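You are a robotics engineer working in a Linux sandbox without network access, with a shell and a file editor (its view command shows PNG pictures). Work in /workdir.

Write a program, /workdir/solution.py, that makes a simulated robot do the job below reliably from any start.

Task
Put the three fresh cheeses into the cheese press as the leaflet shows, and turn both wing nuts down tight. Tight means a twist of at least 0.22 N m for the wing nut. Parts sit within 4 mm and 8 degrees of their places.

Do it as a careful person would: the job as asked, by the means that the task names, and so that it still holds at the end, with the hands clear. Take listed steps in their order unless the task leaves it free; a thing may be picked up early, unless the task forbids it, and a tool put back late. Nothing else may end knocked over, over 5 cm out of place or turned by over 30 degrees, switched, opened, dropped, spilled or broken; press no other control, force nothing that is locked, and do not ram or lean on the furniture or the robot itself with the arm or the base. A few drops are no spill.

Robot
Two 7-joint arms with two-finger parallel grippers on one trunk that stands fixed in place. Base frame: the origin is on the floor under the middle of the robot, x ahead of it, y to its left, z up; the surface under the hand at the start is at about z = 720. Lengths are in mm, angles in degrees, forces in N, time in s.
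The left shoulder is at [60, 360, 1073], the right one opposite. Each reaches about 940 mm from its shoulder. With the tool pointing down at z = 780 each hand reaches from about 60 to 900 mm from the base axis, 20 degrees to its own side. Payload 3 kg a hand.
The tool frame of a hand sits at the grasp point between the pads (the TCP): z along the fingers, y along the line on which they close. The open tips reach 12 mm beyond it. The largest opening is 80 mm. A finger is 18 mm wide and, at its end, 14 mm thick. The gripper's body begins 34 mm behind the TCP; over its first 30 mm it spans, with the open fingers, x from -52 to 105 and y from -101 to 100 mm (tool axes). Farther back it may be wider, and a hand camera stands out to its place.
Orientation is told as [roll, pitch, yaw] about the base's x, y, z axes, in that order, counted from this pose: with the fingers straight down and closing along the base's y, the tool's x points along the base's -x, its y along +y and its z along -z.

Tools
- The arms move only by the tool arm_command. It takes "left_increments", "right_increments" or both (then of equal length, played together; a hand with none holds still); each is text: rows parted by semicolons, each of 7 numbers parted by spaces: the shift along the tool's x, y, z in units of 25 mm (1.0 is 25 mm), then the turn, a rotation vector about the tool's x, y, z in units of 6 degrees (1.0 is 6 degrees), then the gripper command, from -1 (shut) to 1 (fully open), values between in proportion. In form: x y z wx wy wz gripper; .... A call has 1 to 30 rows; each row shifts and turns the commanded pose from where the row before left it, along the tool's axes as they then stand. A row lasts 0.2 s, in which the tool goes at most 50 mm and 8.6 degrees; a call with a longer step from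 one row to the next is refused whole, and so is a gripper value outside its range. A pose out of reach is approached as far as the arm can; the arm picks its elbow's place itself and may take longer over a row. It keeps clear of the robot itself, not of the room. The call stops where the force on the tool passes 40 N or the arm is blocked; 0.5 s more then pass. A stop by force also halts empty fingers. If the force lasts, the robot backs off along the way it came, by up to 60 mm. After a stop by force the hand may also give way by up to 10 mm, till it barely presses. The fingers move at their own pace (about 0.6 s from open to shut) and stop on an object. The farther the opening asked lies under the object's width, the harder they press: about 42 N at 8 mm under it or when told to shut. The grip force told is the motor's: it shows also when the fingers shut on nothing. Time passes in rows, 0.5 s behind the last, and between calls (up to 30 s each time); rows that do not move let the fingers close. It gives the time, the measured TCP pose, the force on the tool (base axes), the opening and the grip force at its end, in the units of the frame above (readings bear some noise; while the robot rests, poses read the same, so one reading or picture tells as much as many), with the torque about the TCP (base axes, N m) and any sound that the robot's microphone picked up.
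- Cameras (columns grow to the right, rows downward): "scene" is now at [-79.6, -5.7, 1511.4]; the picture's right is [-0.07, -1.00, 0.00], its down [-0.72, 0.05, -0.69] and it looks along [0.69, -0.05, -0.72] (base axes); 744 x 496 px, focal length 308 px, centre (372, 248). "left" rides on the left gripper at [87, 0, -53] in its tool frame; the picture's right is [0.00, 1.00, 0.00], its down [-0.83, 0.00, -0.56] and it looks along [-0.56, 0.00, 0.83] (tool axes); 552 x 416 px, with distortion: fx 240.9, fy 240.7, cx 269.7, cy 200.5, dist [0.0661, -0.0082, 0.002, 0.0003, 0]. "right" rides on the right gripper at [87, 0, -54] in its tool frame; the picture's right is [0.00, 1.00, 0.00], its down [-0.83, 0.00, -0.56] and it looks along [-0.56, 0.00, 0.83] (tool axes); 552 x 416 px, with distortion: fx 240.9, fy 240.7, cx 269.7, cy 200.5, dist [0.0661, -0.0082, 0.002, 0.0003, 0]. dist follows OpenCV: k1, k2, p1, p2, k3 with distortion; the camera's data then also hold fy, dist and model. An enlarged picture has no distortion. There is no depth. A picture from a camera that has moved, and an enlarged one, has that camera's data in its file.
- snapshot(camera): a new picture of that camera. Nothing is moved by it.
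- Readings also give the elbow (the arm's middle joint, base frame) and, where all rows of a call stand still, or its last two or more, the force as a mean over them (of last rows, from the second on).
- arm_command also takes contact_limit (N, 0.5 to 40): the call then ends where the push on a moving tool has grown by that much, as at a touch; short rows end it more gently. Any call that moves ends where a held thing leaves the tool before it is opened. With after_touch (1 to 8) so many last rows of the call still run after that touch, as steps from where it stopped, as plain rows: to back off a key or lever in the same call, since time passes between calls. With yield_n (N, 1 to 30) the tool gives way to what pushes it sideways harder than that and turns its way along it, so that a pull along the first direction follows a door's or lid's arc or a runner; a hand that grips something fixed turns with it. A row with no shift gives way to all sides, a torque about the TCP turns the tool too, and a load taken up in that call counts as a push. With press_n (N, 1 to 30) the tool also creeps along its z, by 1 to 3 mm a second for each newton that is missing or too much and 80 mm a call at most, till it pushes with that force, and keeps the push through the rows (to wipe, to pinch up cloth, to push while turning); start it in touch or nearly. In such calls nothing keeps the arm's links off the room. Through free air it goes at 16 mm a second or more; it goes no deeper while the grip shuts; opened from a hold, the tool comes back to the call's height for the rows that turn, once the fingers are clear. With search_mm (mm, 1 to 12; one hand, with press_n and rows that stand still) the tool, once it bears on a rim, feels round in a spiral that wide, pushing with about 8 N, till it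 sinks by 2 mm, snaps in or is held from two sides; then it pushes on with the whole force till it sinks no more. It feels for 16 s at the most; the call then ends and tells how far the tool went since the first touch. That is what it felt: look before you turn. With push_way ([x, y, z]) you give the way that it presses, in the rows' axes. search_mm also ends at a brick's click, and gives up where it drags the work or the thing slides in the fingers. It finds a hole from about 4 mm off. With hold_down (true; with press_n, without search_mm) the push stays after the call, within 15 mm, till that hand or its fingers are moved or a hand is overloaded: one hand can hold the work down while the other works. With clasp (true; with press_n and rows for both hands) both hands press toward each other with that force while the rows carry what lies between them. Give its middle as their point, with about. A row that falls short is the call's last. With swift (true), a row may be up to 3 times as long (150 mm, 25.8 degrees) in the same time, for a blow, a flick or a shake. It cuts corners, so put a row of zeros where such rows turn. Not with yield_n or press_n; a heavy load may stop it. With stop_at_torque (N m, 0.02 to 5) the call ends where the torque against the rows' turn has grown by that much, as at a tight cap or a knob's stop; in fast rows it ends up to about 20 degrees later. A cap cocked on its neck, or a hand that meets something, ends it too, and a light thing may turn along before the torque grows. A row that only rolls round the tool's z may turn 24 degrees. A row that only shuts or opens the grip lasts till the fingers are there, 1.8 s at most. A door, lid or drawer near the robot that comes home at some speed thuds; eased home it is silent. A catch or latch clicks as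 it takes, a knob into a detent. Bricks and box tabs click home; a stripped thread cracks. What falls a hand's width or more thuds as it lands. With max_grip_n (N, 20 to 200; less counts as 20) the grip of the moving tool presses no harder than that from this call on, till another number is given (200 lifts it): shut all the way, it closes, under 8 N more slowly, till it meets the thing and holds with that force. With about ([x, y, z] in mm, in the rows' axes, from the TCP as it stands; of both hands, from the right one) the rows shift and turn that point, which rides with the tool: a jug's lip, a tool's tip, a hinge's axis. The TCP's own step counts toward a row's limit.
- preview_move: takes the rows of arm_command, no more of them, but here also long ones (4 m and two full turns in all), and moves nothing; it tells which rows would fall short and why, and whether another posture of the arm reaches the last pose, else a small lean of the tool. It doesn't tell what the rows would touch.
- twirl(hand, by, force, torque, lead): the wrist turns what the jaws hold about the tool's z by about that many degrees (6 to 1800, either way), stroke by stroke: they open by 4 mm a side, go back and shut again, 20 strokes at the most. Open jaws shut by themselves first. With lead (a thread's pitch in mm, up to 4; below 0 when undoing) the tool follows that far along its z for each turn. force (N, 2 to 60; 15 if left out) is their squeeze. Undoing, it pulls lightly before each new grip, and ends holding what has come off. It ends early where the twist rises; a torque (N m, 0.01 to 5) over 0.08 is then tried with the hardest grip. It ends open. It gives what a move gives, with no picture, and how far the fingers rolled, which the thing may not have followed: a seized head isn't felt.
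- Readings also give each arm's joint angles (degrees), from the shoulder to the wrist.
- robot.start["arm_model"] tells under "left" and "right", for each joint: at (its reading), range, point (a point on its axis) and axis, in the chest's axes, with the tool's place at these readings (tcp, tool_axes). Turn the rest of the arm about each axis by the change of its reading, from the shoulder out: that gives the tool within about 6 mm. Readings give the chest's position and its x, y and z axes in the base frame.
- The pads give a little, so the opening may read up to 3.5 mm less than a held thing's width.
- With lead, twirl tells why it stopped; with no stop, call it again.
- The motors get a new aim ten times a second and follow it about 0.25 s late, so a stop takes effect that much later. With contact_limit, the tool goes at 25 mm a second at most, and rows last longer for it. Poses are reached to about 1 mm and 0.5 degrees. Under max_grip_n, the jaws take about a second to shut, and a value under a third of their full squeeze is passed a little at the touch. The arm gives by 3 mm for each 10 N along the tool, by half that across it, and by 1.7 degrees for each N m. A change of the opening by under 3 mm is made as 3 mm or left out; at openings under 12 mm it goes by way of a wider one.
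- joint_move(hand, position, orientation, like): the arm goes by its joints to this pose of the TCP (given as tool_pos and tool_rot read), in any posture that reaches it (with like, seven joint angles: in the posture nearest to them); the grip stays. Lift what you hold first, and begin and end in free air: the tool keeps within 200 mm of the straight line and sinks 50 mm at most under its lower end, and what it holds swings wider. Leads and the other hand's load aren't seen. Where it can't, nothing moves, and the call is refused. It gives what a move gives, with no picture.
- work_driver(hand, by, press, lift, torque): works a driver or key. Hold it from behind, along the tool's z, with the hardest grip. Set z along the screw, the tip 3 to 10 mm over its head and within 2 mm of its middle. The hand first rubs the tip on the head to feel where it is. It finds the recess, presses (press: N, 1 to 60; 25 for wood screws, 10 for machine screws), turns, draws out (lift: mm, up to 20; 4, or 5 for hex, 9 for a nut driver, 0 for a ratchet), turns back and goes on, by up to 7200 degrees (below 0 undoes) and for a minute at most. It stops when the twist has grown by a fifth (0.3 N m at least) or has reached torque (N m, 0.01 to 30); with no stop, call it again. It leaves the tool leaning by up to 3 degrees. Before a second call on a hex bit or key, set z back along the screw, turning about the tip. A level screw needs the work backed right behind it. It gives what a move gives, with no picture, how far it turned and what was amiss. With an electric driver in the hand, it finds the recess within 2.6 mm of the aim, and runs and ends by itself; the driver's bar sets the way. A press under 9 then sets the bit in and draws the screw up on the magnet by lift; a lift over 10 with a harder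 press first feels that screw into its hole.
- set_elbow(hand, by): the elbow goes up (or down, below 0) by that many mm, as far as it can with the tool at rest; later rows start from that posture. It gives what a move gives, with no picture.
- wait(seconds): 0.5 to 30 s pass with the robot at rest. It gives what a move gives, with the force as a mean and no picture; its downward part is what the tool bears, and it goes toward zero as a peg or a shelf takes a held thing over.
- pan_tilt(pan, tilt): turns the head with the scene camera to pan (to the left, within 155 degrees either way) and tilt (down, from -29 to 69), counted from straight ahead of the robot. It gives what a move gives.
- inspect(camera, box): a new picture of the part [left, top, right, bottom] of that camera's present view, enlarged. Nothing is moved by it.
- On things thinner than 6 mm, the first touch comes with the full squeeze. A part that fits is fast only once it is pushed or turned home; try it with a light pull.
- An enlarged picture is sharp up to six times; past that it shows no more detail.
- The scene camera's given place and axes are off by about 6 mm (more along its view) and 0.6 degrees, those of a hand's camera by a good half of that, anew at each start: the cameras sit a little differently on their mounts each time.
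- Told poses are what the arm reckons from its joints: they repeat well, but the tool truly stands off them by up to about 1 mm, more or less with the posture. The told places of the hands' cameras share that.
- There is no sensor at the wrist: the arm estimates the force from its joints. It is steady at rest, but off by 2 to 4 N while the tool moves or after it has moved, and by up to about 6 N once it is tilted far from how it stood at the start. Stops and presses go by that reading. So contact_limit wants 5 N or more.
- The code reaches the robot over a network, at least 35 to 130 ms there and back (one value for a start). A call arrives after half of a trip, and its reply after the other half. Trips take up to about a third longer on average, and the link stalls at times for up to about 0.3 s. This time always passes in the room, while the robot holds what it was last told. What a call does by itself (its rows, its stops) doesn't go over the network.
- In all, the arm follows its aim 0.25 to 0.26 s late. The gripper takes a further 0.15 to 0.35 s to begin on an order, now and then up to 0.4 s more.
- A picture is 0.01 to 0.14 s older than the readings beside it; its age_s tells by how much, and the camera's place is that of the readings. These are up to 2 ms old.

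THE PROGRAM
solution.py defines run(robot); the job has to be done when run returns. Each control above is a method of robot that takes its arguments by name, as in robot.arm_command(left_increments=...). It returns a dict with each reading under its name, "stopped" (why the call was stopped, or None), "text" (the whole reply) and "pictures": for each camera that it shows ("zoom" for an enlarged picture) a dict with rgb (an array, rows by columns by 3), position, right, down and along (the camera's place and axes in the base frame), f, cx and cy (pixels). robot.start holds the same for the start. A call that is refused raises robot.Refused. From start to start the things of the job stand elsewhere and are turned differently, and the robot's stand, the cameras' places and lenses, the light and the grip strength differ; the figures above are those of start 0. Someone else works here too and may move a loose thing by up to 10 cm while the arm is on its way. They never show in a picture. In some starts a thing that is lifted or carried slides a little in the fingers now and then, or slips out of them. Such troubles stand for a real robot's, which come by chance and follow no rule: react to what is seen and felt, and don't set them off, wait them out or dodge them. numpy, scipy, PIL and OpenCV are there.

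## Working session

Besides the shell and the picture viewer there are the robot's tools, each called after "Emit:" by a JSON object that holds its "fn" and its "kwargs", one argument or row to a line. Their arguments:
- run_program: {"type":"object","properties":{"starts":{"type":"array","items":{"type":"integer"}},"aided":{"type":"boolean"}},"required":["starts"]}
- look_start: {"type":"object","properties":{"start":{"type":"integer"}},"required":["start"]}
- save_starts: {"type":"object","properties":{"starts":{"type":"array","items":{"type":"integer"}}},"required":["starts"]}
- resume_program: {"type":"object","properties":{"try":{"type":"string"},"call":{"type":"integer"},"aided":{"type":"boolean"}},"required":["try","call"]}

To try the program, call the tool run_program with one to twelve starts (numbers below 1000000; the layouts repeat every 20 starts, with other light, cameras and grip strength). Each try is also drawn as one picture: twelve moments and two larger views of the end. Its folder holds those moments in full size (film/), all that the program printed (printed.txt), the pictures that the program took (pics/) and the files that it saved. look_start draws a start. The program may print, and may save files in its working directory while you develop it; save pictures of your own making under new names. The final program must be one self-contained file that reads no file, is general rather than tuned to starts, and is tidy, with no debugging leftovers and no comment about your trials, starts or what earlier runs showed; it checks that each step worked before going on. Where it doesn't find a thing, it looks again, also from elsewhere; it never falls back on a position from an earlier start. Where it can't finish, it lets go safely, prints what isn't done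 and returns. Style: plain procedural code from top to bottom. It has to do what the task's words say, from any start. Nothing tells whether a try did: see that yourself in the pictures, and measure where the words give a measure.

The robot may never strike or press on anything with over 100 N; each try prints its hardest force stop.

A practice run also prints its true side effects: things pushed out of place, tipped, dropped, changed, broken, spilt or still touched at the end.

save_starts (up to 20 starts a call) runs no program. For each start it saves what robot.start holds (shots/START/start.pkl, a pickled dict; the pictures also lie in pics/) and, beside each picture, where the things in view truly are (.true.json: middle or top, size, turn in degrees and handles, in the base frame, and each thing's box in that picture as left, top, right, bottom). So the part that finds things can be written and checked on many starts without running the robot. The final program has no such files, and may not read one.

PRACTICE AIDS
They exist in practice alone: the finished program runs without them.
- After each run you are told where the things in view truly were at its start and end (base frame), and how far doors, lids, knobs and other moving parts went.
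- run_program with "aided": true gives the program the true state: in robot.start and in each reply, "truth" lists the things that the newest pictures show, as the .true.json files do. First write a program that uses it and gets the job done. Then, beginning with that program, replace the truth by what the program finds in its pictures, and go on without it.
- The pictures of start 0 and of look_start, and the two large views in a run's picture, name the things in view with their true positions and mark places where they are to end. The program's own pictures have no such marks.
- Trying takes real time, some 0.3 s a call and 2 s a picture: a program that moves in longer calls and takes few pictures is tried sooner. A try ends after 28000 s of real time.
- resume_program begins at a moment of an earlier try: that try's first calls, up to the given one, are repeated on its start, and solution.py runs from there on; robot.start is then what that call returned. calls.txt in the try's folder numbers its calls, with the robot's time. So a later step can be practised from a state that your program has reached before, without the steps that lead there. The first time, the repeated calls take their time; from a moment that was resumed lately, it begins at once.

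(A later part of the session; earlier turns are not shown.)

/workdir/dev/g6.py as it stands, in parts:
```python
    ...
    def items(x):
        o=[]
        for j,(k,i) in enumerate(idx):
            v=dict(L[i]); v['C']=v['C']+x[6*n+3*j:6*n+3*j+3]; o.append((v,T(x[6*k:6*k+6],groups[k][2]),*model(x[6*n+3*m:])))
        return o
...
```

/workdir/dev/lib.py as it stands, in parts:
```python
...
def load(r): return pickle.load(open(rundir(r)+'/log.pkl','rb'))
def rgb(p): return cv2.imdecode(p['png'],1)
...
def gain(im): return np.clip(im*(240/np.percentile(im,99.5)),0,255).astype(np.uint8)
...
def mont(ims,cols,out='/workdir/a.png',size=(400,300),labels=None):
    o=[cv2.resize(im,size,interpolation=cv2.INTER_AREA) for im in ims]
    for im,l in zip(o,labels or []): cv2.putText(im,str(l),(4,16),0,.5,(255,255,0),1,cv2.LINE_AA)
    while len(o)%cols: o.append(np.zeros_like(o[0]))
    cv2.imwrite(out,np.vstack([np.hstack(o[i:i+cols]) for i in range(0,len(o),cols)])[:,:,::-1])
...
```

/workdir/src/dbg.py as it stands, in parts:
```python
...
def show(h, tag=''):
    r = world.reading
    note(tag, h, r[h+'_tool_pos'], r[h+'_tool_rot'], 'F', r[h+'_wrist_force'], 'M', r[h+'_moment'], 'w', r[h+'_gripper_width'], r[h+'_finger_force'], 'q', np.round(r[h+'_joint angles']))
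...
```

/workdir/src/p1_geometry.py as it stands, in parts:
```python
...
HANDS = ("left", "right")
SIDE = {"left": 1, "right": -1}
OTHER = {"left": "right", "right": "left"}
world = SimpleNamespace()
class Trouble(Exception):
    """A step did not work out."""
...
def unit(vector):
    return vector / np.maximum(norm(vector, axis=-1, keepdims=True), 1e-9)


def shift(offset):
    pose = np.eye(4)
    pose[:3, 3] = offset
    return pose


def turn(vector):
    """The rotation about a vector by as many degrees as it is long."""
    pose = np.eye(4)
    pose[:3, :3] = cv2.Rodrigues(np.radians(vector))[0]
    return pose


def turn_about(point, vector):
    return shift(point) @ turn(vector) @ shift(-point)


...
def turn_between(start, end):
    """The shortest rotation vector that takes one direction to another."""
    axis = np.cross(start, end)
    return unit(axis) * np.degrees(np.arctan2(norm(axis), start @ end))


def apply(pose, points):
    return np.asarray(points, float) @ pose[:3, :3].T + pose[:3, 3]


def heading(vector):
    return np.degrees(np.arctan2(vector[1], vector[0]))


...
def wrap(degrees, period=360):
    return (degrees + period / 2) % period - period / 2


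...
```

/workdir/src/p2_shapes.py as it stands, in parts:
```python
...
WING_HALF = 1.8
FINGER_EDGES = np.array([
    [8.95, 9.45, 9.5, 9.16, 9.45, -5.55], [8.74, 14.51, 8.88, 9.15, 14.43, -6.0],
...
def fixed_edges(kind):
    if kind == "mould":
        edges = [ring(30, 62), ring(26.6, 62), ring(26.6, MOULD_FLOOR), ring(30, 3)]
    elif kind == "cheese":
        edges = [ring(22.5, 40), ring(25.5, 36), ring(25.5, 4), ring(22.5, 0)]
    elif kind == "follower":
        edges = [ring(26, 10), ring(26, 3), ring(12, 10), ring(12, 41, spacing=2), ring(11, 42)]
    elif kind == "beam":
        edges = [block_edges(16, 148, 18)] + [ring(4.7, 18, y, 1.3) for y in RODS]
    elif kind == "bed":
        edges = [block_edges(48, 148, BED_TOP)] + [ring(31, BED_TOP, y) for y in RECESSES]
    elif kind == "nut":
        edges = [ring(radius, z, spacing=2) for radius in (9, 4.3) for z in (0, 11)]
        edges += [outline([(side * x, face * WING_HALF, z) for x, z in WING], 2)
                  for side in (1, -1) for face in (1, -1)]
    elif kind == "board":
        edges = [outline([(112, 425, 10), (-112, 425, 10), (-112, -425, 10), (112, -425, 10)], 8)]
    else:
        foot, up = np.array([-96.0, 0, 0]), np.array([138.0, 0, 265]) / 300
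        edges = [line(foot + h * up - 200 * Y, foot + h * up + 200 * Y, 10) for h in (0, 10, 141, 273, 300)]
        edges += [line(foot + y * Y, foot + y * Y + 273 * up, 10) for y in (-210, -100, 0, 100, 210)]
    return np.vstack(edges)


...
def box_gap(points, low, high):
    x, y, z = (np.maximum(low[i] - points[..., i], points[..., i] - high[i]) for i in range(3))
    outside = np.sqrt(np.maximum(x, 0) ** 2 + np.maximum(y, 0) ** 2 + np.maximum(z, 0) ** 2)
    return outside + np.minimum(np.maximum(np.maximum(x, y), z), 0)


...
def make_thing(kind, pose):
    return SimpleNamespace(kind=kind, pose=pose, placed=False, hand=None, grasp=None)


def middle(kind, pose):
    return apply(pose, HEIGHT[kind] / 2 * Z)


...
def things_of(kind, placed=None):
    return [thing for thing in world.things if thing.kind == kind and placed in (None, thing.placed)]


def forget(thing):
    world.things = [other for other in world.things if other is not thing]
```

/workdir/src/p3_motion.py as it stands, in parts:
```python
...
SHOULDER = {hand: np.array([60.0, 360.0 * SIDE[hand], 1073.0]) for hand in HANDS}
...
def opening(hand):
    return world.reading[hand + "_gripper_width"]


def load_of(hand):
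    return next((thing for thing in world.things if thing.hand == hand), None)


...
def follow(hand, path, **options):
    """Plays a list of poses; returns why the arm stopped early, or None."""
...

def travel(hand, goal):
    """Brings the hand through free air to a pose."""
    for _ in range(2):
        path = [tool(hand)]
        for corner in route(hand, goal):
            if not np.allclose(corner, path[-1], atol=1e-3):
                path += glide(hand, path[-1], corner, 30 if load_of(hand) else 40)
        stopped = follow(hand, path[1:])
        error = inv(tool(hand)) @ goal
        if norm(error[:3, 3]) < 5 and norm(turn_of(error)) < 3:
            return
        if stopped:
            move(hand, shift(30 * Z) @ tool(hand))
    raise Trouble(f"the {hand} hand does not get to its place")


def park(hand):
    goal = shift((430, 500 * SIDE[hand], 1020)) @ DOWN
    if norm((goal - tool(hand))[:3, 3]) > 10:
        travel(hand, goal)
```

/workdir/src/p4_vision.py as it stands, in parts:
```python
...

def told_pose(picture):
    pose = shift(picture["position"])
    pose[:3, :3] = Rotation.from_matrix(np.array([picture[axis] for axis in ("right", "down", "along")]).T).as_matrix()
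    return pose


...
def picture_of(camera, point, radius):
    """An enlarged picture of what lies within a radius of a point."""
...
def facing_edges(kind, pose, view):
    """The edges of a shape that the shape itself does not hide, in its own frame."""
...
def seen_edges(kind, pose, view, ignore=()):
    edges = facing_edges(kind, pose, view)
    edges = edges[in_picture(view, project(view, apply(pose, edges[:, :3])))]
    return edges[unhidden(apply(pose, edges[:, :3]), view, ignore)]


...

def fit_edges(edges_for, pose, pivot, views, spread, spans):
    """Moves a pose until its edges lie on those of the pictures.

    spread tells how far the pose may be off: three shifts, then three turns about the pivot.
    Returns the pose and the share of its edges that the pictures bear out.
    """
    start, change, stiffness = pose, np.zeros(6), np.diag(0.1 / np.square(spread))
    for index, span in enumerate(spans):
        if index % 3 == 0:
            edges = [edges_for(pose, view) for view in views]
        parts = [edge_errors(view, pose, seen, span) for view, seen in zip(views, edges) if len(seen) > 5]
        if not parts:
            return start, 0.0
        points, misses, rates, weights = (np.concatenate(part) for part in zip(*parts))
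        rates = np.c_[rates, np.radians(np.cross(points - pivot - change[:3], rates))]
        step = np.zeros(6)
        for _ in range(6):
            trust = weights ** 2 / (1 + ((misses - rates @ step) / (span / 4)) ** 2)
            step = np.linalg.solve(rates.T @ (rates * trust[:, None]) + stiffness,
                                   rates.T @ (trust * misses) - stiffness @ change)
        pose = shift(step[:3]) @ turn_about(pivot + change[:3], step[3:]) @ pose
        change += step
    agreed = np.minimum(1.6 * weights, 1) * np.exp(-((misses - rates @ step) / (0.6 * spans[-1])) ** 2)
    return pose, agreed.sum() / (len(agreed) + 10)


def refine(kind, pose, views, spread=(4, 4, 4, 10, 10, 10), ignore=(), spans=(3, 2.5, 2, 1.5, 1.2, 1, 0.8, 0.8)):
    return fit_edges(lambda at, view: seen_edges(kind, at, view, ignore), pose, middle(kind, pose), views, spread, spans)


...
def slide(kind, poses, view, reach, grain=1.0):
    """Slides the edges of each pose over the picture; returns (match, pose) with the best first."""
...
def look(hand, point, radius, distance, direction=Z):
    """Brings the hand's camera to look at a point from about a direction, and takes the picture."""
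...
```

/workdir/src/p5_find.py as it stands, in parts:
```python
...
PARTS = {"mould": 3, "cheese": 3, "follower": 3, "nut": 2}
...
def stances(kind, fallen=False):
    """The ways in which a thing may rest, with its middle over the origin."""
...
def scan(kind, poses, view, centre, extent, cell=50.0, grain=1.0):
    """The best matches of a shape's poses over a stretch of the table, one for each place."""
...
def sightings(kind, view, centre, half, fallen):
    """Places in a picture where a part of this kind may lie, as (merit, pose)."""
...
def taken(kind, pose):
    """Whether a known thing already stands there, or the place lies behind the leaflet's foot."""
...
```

```bash
cd /workdir; cat src/p5_find.py src/dbg.py src/e_data.py; cat dev/lib.py dev/see.py
```

```text
# ---------------------------------------------------------------- finding things

PARTS = {"mould": 3, "cheese": 3, "follower": 3, "nut": 2}
BLUE_TO_RED = {"mould": (0.84, 1.8), "cheese": (0.62, 1.2), "follower": (0.3, 0.76), "nut": (0.1, 0.56)}


@lru_cache(maxsize=None)
def stances(kind, fallen=False):
    """The ways in which a thing may rest, with its middle over the origin."""
    if kind == "nut":
        turns = [turn(yaw * Z) @ turn(tip * X) @ turn(roll * Z)
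                 for yaw in range(0, 360, 15) for tip, roll in ((90, 0), (90, 20), (90, -20), (125, 0), (0, 0))]
    elif kind in ("bed", "board", "leaflet"):
        turns = [turn(yaw * Z) for yaw in np.arange(-20, 21, 2.0)]
    elif kind == "beam":
        turns = [turn(yaw * Z) for yaw in np.arange(-90, 90, 1.5) if fallen or abs(yaw) < 16]
    elif fallen:
        tips = {"mould": (90,), "cheese": (90,), "follower": (115,)}[kind]
        turns = [turn(tip * bearing(yaw)) for tip in tips for yaw in range(0, 360, 15)] + [turn(180 * X)]
    else:
        turns = [np.eye(4)] + [turn(tip * bearing(yaw)) for tip, step in ((11, 45), (21, 30))
                               for yaw in range(0, 360, step)]
    foot = {"bed": 10, "beam": 22, "board": 0, "leaflet": 0, "nut": 3}.get(kind, 6)
    return [shift((foot + HEIGHT[kind] / 2) * Z) @ rotation @ shift(-HEIGHT[kind] / 2 * Z) for rotation in turns]


def right_colour(kind, pose, view):
    """Whether the picture is as blue, relative to red, as the part should be."""
    colours = sample(view.rgb, project(view, apply(pose, inner_points(kind)))[None])[0] + 1.0
    least, most = BLUE_TO_RED.get(kind, (0, np.inf))
    return least < np.median(colours[:, 2] / colours[:, 0]) < most


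def scan(kind, poses, view, centre, extent, cell=50.0, grain=1.0):
    """The best matches of a shape's poses over a stretch of the table, one for each place."""
    matches = []
    for offset in product(*(np.arange(-np.ceil(half / cell - 0.5), half / cell + 0.5) * cell for half in extent)):
        spot = shift((*centre[:2] + offset, world.table))
        if in_picture(view, project(view, middle(kind, spot @ poses[0])), -10):
            matches += slide(kind, [spot @ pose for pose in poses], view, 0.55 * cell, grain)[:1]
    distinct = []
    for match in sorted(matches, key=lambda match: -match[0]):
        if all(norm(middle(kind, match[1]) - middle(kind, other[1])) > 12 for other in distinct):
            distinct.append(match)
    return distinct


def best_fit(kind, poses, views, reach, spread=(4, 4, 4, 8, 8, 8), ignore=(), tries=4, grain=1.0):
    """Of the poses that match the first view best within reach, the one that all views bear out best."""
    fits = []
    for _, pose in slide(kind, poses, views[0], reach, grain)[:tries]:
        if len(views) > 1:
            pose, _ = refine(kind, pose, views[:1], spread, ignore, (3, 2, 1.5))
        pose, score = refine(kind, pose, views, spread, ignore)
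        fits.append((pose, score * right_colour(kind, pose, views[0])))
    return max(fits, key=lambda fit: fit[1])


def resting_at(kind, point, fallen=False):
    return [shift((*point[:2], world.table)) @ stance for stance in stances(kind, fallen)]


def sightings(kind, view, centre, half, fallen):
    """Places in a picture where a part of this kind may lie, as (merit, pose)."""
    rough = stances(kind)[::5] if kind == "nut" else stances(kind)
    rough = rough + (stances(kind, True)[::2] if fallen and kind != "nut" else [])
    found = []
    for match, pose in scan(kind, rough, view, centre, (half, half))[:10]:
        if match > 0.2 and right_colour(kind, pose, view) and not taken(kind, pose):
            poses = resting_at(kind, middle(kind, pose))
            poses += resting_at(kind, middle(kind, pose), True) if fallen and kind != "nut" else []
            pose, score = best_fit(kind, poses, [view], 14, tries=3)
            whole = len(seen_edges(kind, pose, view)) / len(facing_edges(kind, pose, view))
            found.append((match + score * np.sqrt(whole), pose))
    return found


def taken(kind, pose):
    """Whether a known thing already stands there, or the place lies behind the leaflet's foot."""
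    centre = middle(kind, pose)
    for thing in world.things:
        if thing.kind in PARTS and norm(middle(thing.kind, thing.pose) - centre) < 0.6 * (RADIUS[kind] + RADIUS[thing.kind]):
            return True
    return any(gap_to(leaflet, centre) < 8 for leaflet in things_of("leaflet"))




# ================= development aids
import pickle, time, os
np.set_printoptions(precision=2, suppress=True, linewidth=200)
LOG = []
_T0 = time.process_time()
def note(*a):
    with open('notes.txt', 'a') as f:
        print('%6.1f' % getattr(world, 'reading', {}).get('t', 0), *a, file=f)
def fmt(T):
    return '%s ax %s yaw %.1f' % (T[:3, 3].round(1), T[:3, 2].round(3), heading(T[:3, 0]))
def show(h, tag=''):
    r = world.reading
    note(tag, h, r[h+'_tool_pos'], r[h+'_tool_rot'], 'F', r[h+'_wrist_force'], 'M', r[h+'_moment'], 'w', r[h+'_gripper_width'], r[h+'_finger_force'], 'q', np.round(r[h+'_joint angles']))
_command = command
NCALL = [0]
def command(name, **a):
    r = _command(name, **a)
    NCALL[0] += 1
    if r.get('stopped'): note('  STOP', name, r['stopped'][:110])
    if 'truth' in r and r.get('pictures'): world.truth = r['truth']
    return r
_make_view = make_view
def make_view(picture, pose):
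    v = _make_view(picture, pose); v.raw = {k: picture[k] for k in ('f', 'cx', 'cy')}; return v
_picture_of = picture_of
def picture_of(camera, point, radius):
    v = _picture_of(camera, point, radius)
    v.index = len(LOG)
    LOG.append(dict(v.raw, png=cv2.imencode('.png', v.rgb)[1], pose=v.pose, hands=v.hands, camera=camera, point=np.array(point), radius=radius,
                    truth=getattr(world, 'truth', None), t=world.reading['t'], things=[(t.kind, t.pose.copy(), t.placed, t.hand) for t in world.things], mount=world.mount[camera]))
    return v
def dump():
    pickle.dump(LOG, open('log.pkl', 'wb'))
    note('cpu', round(time.process_time() - _T0), 'calls', NCALL[0], 'pics', len(LOG))
def true_of(name):
    return [t for t in getattr(world, 'truth', []) if name in t['name']]
def run(robot):
    begin(robot)
    try:
        for h in HANDS: park(h)
        for h in HANDS:
            s=calibrate(h); c=world.correction[h]; note('cal',h,round(s,2),c[:3,3],turn_of(c))
        picture_of('scene',np.array([720,0,760.]),330)
        picture_of('scene',np.array([950,-150,850.]),330)
        tr=robot.start['truth']
        b=np.array([t for t in tr if 'bed' in t['name']][0]['centre'],float); b[2]=730
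        picture_of('scene',b+[-50,0,30],170)
        for h in HANDS:
            s=SIDE[h]
            picture_of('scene',b+[-45,350*s,20],170)
        for h in HANDS:
            s=SIDE[h]
            for x,y in ((-150,250),(-150,460),(50,460),(50,250)):
                look(h,b+[x,y*s,15],135,320)
            look(h,b+[-55,60*s,30],130,300,np.array([-.3,.2*s,1]))
            look(h,b+[0,80*s,70],95,260,np.array([-.7,.5*s,1]))
            park(h)
    finally:
        dump()
import glob,pickle,sys
for _f in sorted(glob.glob('/workdir/src/p[0-9]*.py')): exec(compile(open(_f).read(),_f,'exec'))
np.set_printoptions(precision=2,suppress=True,linewidth=200)
world.things=[]; world.table=720.; world.middle=shift((770,0,720))
def rundir(r):
    return sorted(glob.glob(f'/workdir/runs/{r}*'))[0]
def load(r): return pickle.load(open(rundir(r)+'/log.pkl','rb'))
def rgb(p): return cv2.imdecode(p['png'],1)
def toview(p):
    v=make_view(dict(p,rgb=rgb(p)),p['pose']); v.hands=p['hands']; return v
def gain(im): return np.clip(im*(240/np.percentile(im,99.5)),0,255).astype(np.uint8)
def draw(im,v,kind,pose,col=(255,0,255),ignore=()):
    e=facing_edges(kind,pose,v)
    for q in project(v,apply(pose,e[:,:3])):
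        if np.abs(q).max()<2000: cv2.circle(im,tuple(int(z) for z in np.round(q*16)),18,col,-1,cv2.LINE_AA,4)
def mont(ims,cols,out='/workdir/a.png',size=(400,300),labels=None):
    o=[cv2.resize(im,size,interpolation=cv2.INTER_AREA) for im in ims]
    for im,l in zip(o,labels or []): cv2.putText(im,str(l),(4,16),0,.5,(255,255,0),1,cv2.LINE_AA)
    while len(o)%cols: o.append(np.zeros_like(o[0]))
    cv2.imwrite(out,np.vstack([np.hstack(o[i:i+cols]) for i in range(0,len(o),cols)])[:,:,::-1])
def fmt(T): return '%s ax %s yaw %.1f' % (T[:3, 3].round(1), T[:3, 2].round(3), heading(T[:3, 0]))
# see.py run "indices" cols [width] [overlay]
from lib import *
L=load(sys.argv[1]); n=len(L); idx=list(eval(sys.argv[2])); w=int(sys.argv[4]) if len(sys.argv)>4 else 400
ims=[]
for i in idx:
    im=gain(rgb(L[i]))
    if len(sys.argv)>5:
        v=toview(L[i])
        for k,pose,pl,h in L[min(i+1,n-1)]['things'] if sys.argv[5]=='n' else L[i]['things']: draw(im,v,k,pose)
    ims.append(im)
mont(ims,int(sys.argv[3]),size=(w,w*3//4),labels=['%d %s %.0f'%(i,L[i]['camera'][0],L[i]['t']) for i in idx])
```

```bash
cd /workdir; cat dev/t3.py; echo ------; cat dev/t6.py; echo -----; cat dev/t1.py; ls dev runs
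```

```text
from t1 import *
def tpose(t,z): return shift((*t['centre'][:2],z))@turn(wrap(t['yaw']-90,180)*Z)
def best(kind,v,c,ext,n=3):
    m=scan(kind,stances(kind),v,np.array(c),ext,80,1.4)
    f=sorted([refine(kind,p,[v],(10,10,.1,.1,.1,3),spans=(8,6,5,4,3,3)) for s,p in m[:n]],key=lambda z:-z[1]); return f
def err(p,t): return np.r_[middle('bed',p)[:2]-t['centre'][:2],wrap(heading(p[:3,0])-t['yaw']-90,180)].round(1)
out={}
for r in runs:
    L=load(r); tr=truths(L); g=lambda n:[t for t in tr if n in t['name']][0]; world.things=[]
    v8,v9=toview(L[8]),toview(L[9]); H=[toview(L[i]) for i in (17,18,23,24)]
    b0=best('bed',v8,(770,0),(140,220),1)[0][0]
    m=slide('bed',[b0@turn(a*Z) for a in np.arange(-3,3.1,1)],H[0],40)
    bed,s=refine('bed',m[0][1],H,(4,4,3,.3,.3,2))
    o='%s bed %.2f %s z%.1f'%(r[-3:],s,err(bed,g('bed')),bed[2,3])
    o+=' L %s R %s'%tuple((refine('bed',bed,h,(4,4,3,.1,.1,2))[0][:3,3]-bed[:3,3]).round(1) for h in (H[:2],H[2:]))
    fixr=turn_about(v8.eye,turn_between(unit(bed[:3,3]-v8.eye),unit(b0[:3,3]-v8.eye)))
    p,s=fit_edges(lambda at,vw:facing_edges('bed',at,vw),fixr@bed,v8.eye,[v8],(4,4,4,.6,.6,.6),(6,5,4,3,3,3))
    for v in v8,v9: v.pose=bed@inv(p)@v.pose; v.eye=v.pose[:3,3]
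    beam=best('beam',v8,(650,0),(140,220),1)[0][0]
    beam,s=refine('beam',beam,[H[0],H[2]],(4,4,2,.3,.3,2)); o+=' beam %.2f %s z%.1f'%(s,err(beam,g('beam')),beam[2,3])
    T=[toview(L[i]) for i in (13,14,15,16,19,20,21,22)]
    board,s=refine('board',beam@shift((72,0,-22)),T,(4,4,.5,.05,.05,1)); o+=' board %.2f %s'%(s,err(board,g('draining')))
    f=best('leaflet',v9,(1030,-150),(120,280)); o+=' leaf %.2f %.2f %s'%(f[0][1],f[1][1],err(f[0][0],g('leaflet')))
    print(o); out[r]=(bed,beam,board,f[0][0])
pickle.dump(out,open('fixed.pkl','wb'))
------
from t1 import *
from multiprocessing import Pool
F=pickle.load(open('fixed.pkl','rb'))
def job(r):
    cv2.setNumThreads(1)
    L=load(r); tr=truths(L); world.things=[make_thing(k,p) for k,p in zip(('bed','beam','board','leaflet'),F[r])]; rows=[]
    V={i:toview(L[i]) for i in (13,14,15,16,19,20,21,22)}
    for kind in PARTS:
        t0=time.time()
        S=sorted([s for i in V if (i<17)==(kind in('mould','follower')) for s in sightings(kind,V[i],L[i]['point'],125,False)],key=lambda s:-s[0]); k=0
        for m,q in S:
            if taken(kind,q): continue
            if k<PARTS[kind]: world.things.append(make_thing(kind,q))
            c=middle(kind,q); ts=[t for t in tr if NAME[kind] in t['name']]; d=[norm(c[:2]-t['centre'][:2]) for t in ts]; j=int(np.argmin(d))
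            rows.append(dict(r=r,kind=kind,k=k,m=m,d=d[j],j=j,dz=c[2]-ts[j]['centre'][2],dt=lean(q)-ts[j]['tilt'],q=q,t=time.time()-t0)); k+=1
    return rows
if __name__=='__main__':
    with Pool(2) as p: R=sum(p.map(job,runs),[])
    pickle.dump(R,open('cands.pkl','wb'))
    pc=lambda a:np.percentile(a,[0,5,50,95,100],axis=0).T.round(2)
    for kind in PARTS:
        T=[x for x in R if x['kind']==kind and x['k']<PARTS[kind]]; N=[x for x in R if x['kind']==kind and x['k']>=PARTS[kind]]
        print(kind,len(T),'time',np.mean([x['t'] for x in T]).round(1),*[str(pc([x[key] for x in T])) for key in ('m','d','dz','dt')])
        print('  wrong',[(x['r'][-3:],'%.2f %.0f'%(x['m'],x['d'])) for x in T if x['d']>8],'next',['%.2f'%m for m in sorted([x['m'] for x in N])[-4:]])
-----
from lib import *
import time
runs=['007']+[r.split('/')[-1] for r in sorted(glob.glob('/workdir/runs/00[89]*'))]
NAME={'bed':'bed','beam':'beam','board':'draining','leaflet':'leaflet','mould':'mould','cheese':'fresh','follower':'follower','nut':'nut'}
def truths(L):
    T={}
    for p in L:
        for t in p['truth'] or []:
            if not any(k[0]==t['name'] and norm(np.subtract(k[1],t['centre']))<8 for k in T): T[t['name'],tuple(t['centre'])]=t
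    return list(T.values())
if __name__=='__main__':
  ims=[]
  for r in runs:
    L=load(r); tr=truths(L); o=r[4:]; t0=time.time(); im=gain(rgb(L[9]))
    for kind,i,c,ext in (('bed',8,(770,0),(140,220)),('beam',8,(650,0),(140,220)),('board',8,(720,0),(100,220)),('leaflet',9,(1000,-150),(150,250))):
        v=toview(L[i]); m=scan(kind,stances(kind),v,np.array(c),ext,80,1.4)
        f=sorted([refine(kind,p,[v],(10,10,.1,.1,.1,3),spans=(8,6,5,4,3,3)) for s,p in m[:3]],key=lambda z:-z[1])
        t=[t for t in tr if NAME[kind] in t['name']]
        o+=' | %s %.2f/%.2f %.2f %s'%(kind,m[0][0],m[1][0],f[0][1],(np.r_[f[0][0][:2,3]-t[0]['centre'][:2],wrap(heading(f[0][0][:3,0])-t[0]['yaw']-90,180)].round(0) if t else f[0][0][:2,3].round()))
        draw(im,toview(L[9]),kind,f[0][0])
    ims.append(im); print(o,round(time.time()-t0,1))
  mont(ims,5,size=(360,240))
dev:
ba.py
base0.py
cands.pkl
e1.py
e2.py
e3.py
e4.py
fing.pkl
fit0.py
fixed.pkl
g1.py
g2.py
g3.py
g4.py
g5.py
g6.py
he.pkl
lib.py
mont.py
see.py
t1.py
t2.py
t3.py
t4.py
t5.py
t6.py
t7.py
t8.py
t9.py
truth.py

runs:
002_start0
003_start0
004_start0
005_start0
005_start13
005_start5
006_start0
007_start0
008_start101
008_start102
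008_start103
008_start104
008_start105
008_start106
008_start107
008_start108
008_start109
008_start110
009_start111
009_start112
009_start113
009_start114
009_start115
009_start116
009_start117
009_start118
009_start119
```

View /workdir/start0/pics/000_scene.png

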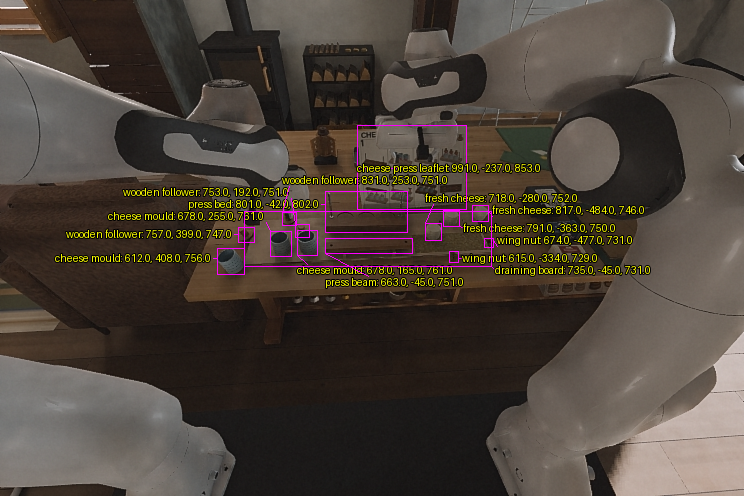

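```bash
cd /workdir/dev; python3 - <<'E'
from lib import *
L=load('007')
ims=[gain(rgb(L[i])) for i in (9,10,17,18,19,22)]
mont(ims,3,size=(560,400))
E
```

```text
(no output)
```

View /workdir/a.png

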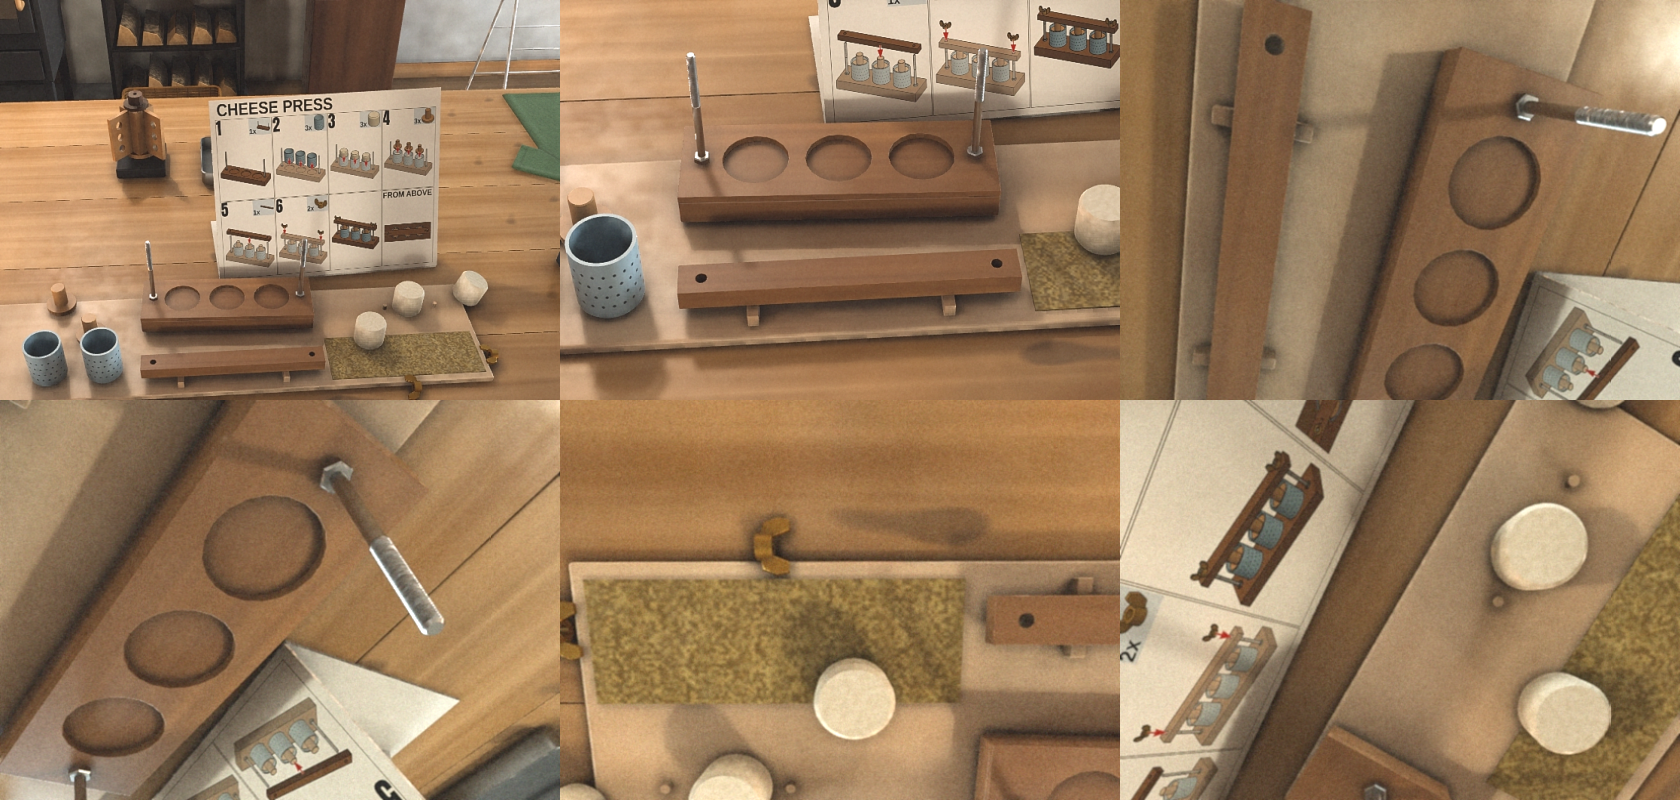

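```bash
cd /workdir/src; python3 - <<'E'
import re
s=open('p2_shapes.py').read()
s=s.replace('''    if kind == "board":
        return box_gap(points, (-112, -425, -20), (112, 425, 10))
''','''    if kind == "board":
        return np.min([box_gap(points, *box) for box in BOARD_BOXES], axis=0)
''')
s=s.replace('''FINGER_EDGES = np''','''BOARD_BOXES = np.array([[-112, -425, -20, 112, 425, 10], [-100, -415, 0, -10, -161, 12],
                        [-100, -90, 0, -44, -80, 22], [-100, 80, 0, -44, 90, 22],
                        [52, -283, 0, 58, -277, 20], [52, -373, 0, 58, -367, 20]], float).reshape(-1, 2, 3)
FINGER_EDGES = np''',1)
s=s.replace('''def forget(thing):''','''def the(kind):
    return things_of(kind)[0]


def forget(thing):''')
open('p2_shapes.py','w').write(s)

s=open('p4_vision.py').read()
s=s.replace('''def fit_edges(edges_for, pose, pivot, views, spread, spans):''','''def fit_edges(edges_for, pose, pivot, views, spread, spans, axes=np.eye(4)):''')
s=s.replace('''    spread tells how far the pose may be off: three shifts, then three turns about the pivot.''','''    spread tells how far the pose may be off: shifts along the axes, then turns about them at the pivot.''')
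s=s.replace('''    start, change, stiffness = pose, np.zeros(6), np.diag(0.1 / np.square(spread))
''','''    start, change, frame = pose, np.zeros(6), np.kron(np.eye(2), axes[:3, :3])
    stiffness = frame @ np.diag(0.1 / np.square(spread)) @ frame.T
''')
s=s.replace('''def refine(kind, pose, views, spread=(4, 4, 4, 10, 10, 10), ignore=(), spans=(3, 2.5, 2, 1.5, 1.2, 1, 0.8, 0.8)):
    return fit_edges(lambda at, view: seen_edges(kind, at, view, ignore), pose, middle(kind, pose), views, spread, spans)
''','''def refine(kind, pose, views, spread=(4, 4, 4, 10, 10, 10), ignore=(), spans=FINE, axes=np.eye(4)):
    return fit_edges(lambda at, view: seen_edges(kind, at, view, ignore), pose, middle(kind, pose),
                     views, spread, spans, axes)
''')
s=s.replace('''def told_pose(picture):''','''FINE, COARSE = (3, 2.5, 2, 1.5, 1.2, 1, 0.8, 0.8), (8, 6, 5, 4, 3, 3)


def told_pose(picture):''')
open('p4_vision.py','w').write(s)

s=open('p3_motion.py').read()
s=s.replace('''def travel(hand, goal):
''','''def check_load(hand):
    load = load_of(hand)
    if load and (world.reading[hand + "_finger_force"] < 0.8 or opening(hand) < world.gripped[hand] - 7):
        world.lost_at = load.pose[:3, 3]
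        forget(load)
        raise Trouble(f"the {load.kind} has slipped out of the {hand} hand")


def travel(hand, goal):
''')
s=s.replace('''        stopped = follow(hand, path[1:])
''','''        stopped = follow(hand, path[1:])
        check_load(hand)
''')
open('p3_motion.py','w').write(s)

s=open('p5_find.py').read().rstrip('\n')+'''


def search(kind, view, centre, extent, tries=2):
    """The best fit of a long thing anywhere in a stretch of the table."""
    matches = scan(kind, stances(kind), view, np.array(centre), extent, 80, 1.4)[:tries]
    fits = [refine(kind, pose, [view], (10, 10, 0.1, 0.1, 0.1, 3), spans=COARSE) for _, pose in matches]
    return max(fits, key=lambda fit: fit[1], default=(np.eye(4), 0.0))


def overviews():
    """Pictures of the middle of the table: from the head, then from each hand."""
    centre = np.array([720.0, 0, world.table + 40])
    yield picture_of("scene", centre, 330)
    for hand in HANDS:
        yield look(hand, centre, 330, 420, np.array([-0.6, 0.3 * SIDE[hand], 1]))
        park(hand)


def bed_views(bed):
    views = []
    for hand in HANDS:
        side = SIDE[hand]
        park(OTHER[hand])
        views.append(look(hand, apply(bed, (-55, 60 * side, 30)), 130, 300, np.array([-0.3, 0.2 * side, 1])))
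        views.append(look(hand, apply(bed, (0, 80 * side, 70)), 95, 260, np.array([-0.7, 0.5 * side, 1])))
    return views


def fit_bed(rough, views, reach):
    ignore = things_of("bed")
    pose = slide("bed", [rough @ turn(yaw * Z) for yaw in range(-6, 7)], views[0], reach)[0][1]
    return refine("bed", pose, views, (4, 4, 3, 0.3, 0.3, 2), ignore)


def find_press():
    """Finds the bed, the beam, the board under them and the leaflet behind them."""
    for overview in overviews():
        rough, score = search("bed", overview, (770, 0), (140, 220))
        if score > 0.35:
            views = bed_views(rough)
            bed, score = fit_bed(rough, views, 40)
            if score > 0.2:
                break
    else:
        raise Trouble("the bed of the press is not in sight")
    world.things = [make_thing("bed", bed)]
    aim = turn_about(overview.eye, turn_between(unit(bed[:3, 3] - overview.eye), unit(rough[:3, 3] - overview.eye)))
    seen, _ = fit_edges(lambda at, view: facing_edges("bed", at, view), aim @ bed, overview.eye, [overview],
                        (4, 4, 4, 0.6, 0.6, 0.6), COARSE)
    overview.pose = bed @ inv(seen) @ overview.pose
    overview.eye = overview.pose[:3, 3]
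    beam, _ = search("beam", overview, apply(bed, -120 * X), (100, 100))
    beam, score = refine("beam", beam, views[::2], (4, 4, 2, 0.3, 0.3, 2))
    if score < 0.2:
        raise Trouble("the beam is not in sight")
    world.middle = shift((0, 0, world.table - beam[2, 3])) @ beam @ shift(72 * X)
    world.things += [make_thing("beam", beam), make_thing("board", world.middle)]
    for hand in HANDS:
        park(hand)
    behind = picture_of("scene", np.array([950.0, -150, world.table + 130]), 330)
    leaflet, score = search("leaflet", behind, (1030, -150), (120, 280), 3)
    if score < 0.35:
        leaflet = shift((0, 0, world.table - bed[2, 3])) @ bed @ shift(190 * X)
    world.things.append(make_thing("leaflet", leaflet))


def missing():
    return [kind for kind in PARTS if len(things_of(kind)) < PARTS[kind]]


def take_stock(views, fallen, least):
    """Adds the missing parts that these pictures show."""
    for kind in missing():
        found = [sighting for view in views for sighting in sightings(kind, view, view.spot, 125, fallen)]
        for merit, pose in sorted(found, key=lambda sighting: -sighting[0]):
            if merit > least and kind in missing() and not taken(kind, pose):
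                world.things.append(make_thing(kind, pose))


def tile(spot):
    hand = min(HANDS, key=lambda hand: norm(spot - SHOULDER[hand]))
    park(OTHER[hand])
    view = look(hand, spot, 135, 320)
    view.spot = spot
    return view


def survey():
    """Looks over the board and the table around it until all parts are found."""
    spots = [(-85, 250), (-85, 460), (115, 460), (115, 250), (-120, 0), (-85, -250), (-85, -460), (115, -460), (115, -250)]
    views = [tile(apply(world.middle, (x, y, 25))) for x, y in spots]
    board = the("board")
    board.pose, _ = refine("board", board.pose, views, (4, 4, 0.5, 0.05, 0.05, 1))
    take_stock(views, False, 0.72)
    take_stock(views, True, 0.62)
'''
open('p5_find.py','w').write(s)
E
cd ../dev; python3 - <<'E'
from lib import *
F=pickle.load(open('fixed.pkl','rb'))
for r,(bed,beam,board,leaf) in F.items():
    print(r[-3:], apply(inv(board),bed[:3,3]).round(0), round(wrap(heading(bed[:3,0])-heading(board[:3,0]))), 'board',board[:2,3].round(),round(heading(board[:3,0])), 'leaf',apply(inv(bed),leaf[:3,3]).round(0), round(wrap(heading(leaf[:3,0])-heading(bed[:3,0]))),'rods',[int(norm((apply(bed,(0,128*SIDE[h],0))-SHOULDER[h])[:2])) for h in HANDS],'mid',[int(norm((bed[:3,3]-SHOULDER[h])[:2])) for h in HANDS])
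C=pickle.load(open('cands.pkl','rb'))
for k in PARTS:
    P=np.array([apply(inv(F[c['r']][2]),middle(k,c['q'])) for c in C if c['kind']==k and c['k']<PARTS[k] and c['d']<8]); print(k,P.min(0),P.max(0))
E
```

```text
007 [66.  3. 13.] -2 board [735. -46.] 0 leaf [ 200. -189.  -11.] 4 rods [793, 761] mid [843, 806]
101 [51.  1. 14.] 0 board [728.  92.] -2 leaf [ 228. -158.  -10.] -2 rods [737, 783] mid [767, 848]
102 [50. -1. 12.] 0 board [718. -74.] 2 leaf [ 279. -142.  -10.] -1 rods [767, 728] mid [829, 763]
103 [51.  0. 12.] 0 board [704.  43.] 0 leaf [ 313. -132.  -12.] 4 rods [719, 747] mid [763, 802]
104 [51.  1. 13.] 0 board [769. -92.] 0 leaf [ 218. -238.  -10.] 13 rods [825, 773] mid [883, 806]
105 [50. -1. 10.] 0 board [697. -39.] -3 leaf [ 319. -130.  -10.] -1 rods [745, 707] mid [796, 757]
106 [52.  1. 10.] 0 board [722.  47.] 0 leaf [ 286. -133.  -15.] -5 rods [736, 767] mid [779, 822]
107 [43. 44. 13.] -6 board [715. -57.] -1 leaf [234. -82. -14.] 1 rods [755, 717] mid [792, 780]
108 [50.  0. 14.] 0 board [730. -21.] 1 leaf [ 273. -130.  -11.] -10 rods [759, 753] mid [813, 796]
109 [ 30. -13.  10.] -4 board [719. -39.] 0 leaf [ 266. -191.  -13.] 1 rods [752, 704] mid [802, 754]
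110 [50. -0. 11.] 0 board [ 767. -108.] -2 leaf [272. -84. -13.] 10 rods [834, 762] mid [890, 797]
111 [51. -1. 13.] 0 board [709. -59.] 1 leaf [282. -84.  -8.] 12 rods [756, 722] mid [815, 761]
112 [ 53. -29.  11.] 2 board [719. -42.] 0 leaf [ 245. -124.  -11.] -1 rods [769, 735] mid [832, 768]
113 [53.  1. 10.] 0 board [725.  55.] 0 leaf [ 239. -151.  -15.] 4 rods [740, 771] mid [779, 829]
114 [50.  1. 11.] 0 board [725. -73.] 2 leaf [ 246. -125.  -12.] 11 rods [771, 737] mid [834, 771]
115 [50. -0. 13.] 0 board [727.   6.] 0 leaf [231. -71. -12.] -10 rods [752, 755] mid [800, 805]
116 [50. -1. 11.] 0 board [690.   9.] 2 leaf [ 283. -204.  -11.] -10 rods [711, 726] mid [765, 774]
117 [51.  0. 12.] 0 board [724. -10.] 3 leaf [ 284. -188.  -12.] -6 rods [746, 756] mid [803, 797]
118 [51.  0. 12.] 0 board [ 707. -147.] 0 leaf [ 228. -222.  -11.] -7 rods [794, 703] mid [862, 729]
119 [49. -0. 11.] 0 board [721.  10.] 0 leaf [316. -89.  -9.] -2 rods [744, 750] mid [792, 800]
mould [-139.07  102.99   24.37] [138.47 453.79  46.02]
cheese [-141.57 -450.47   24.73] [ 100.33 -193.71   38.49]
follower [-137.73  129.57   19.75] [137.96 453.76  35.94]
nut [-134.02 -454.15    7.44] [ 126.8  -196.     24.93]
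```

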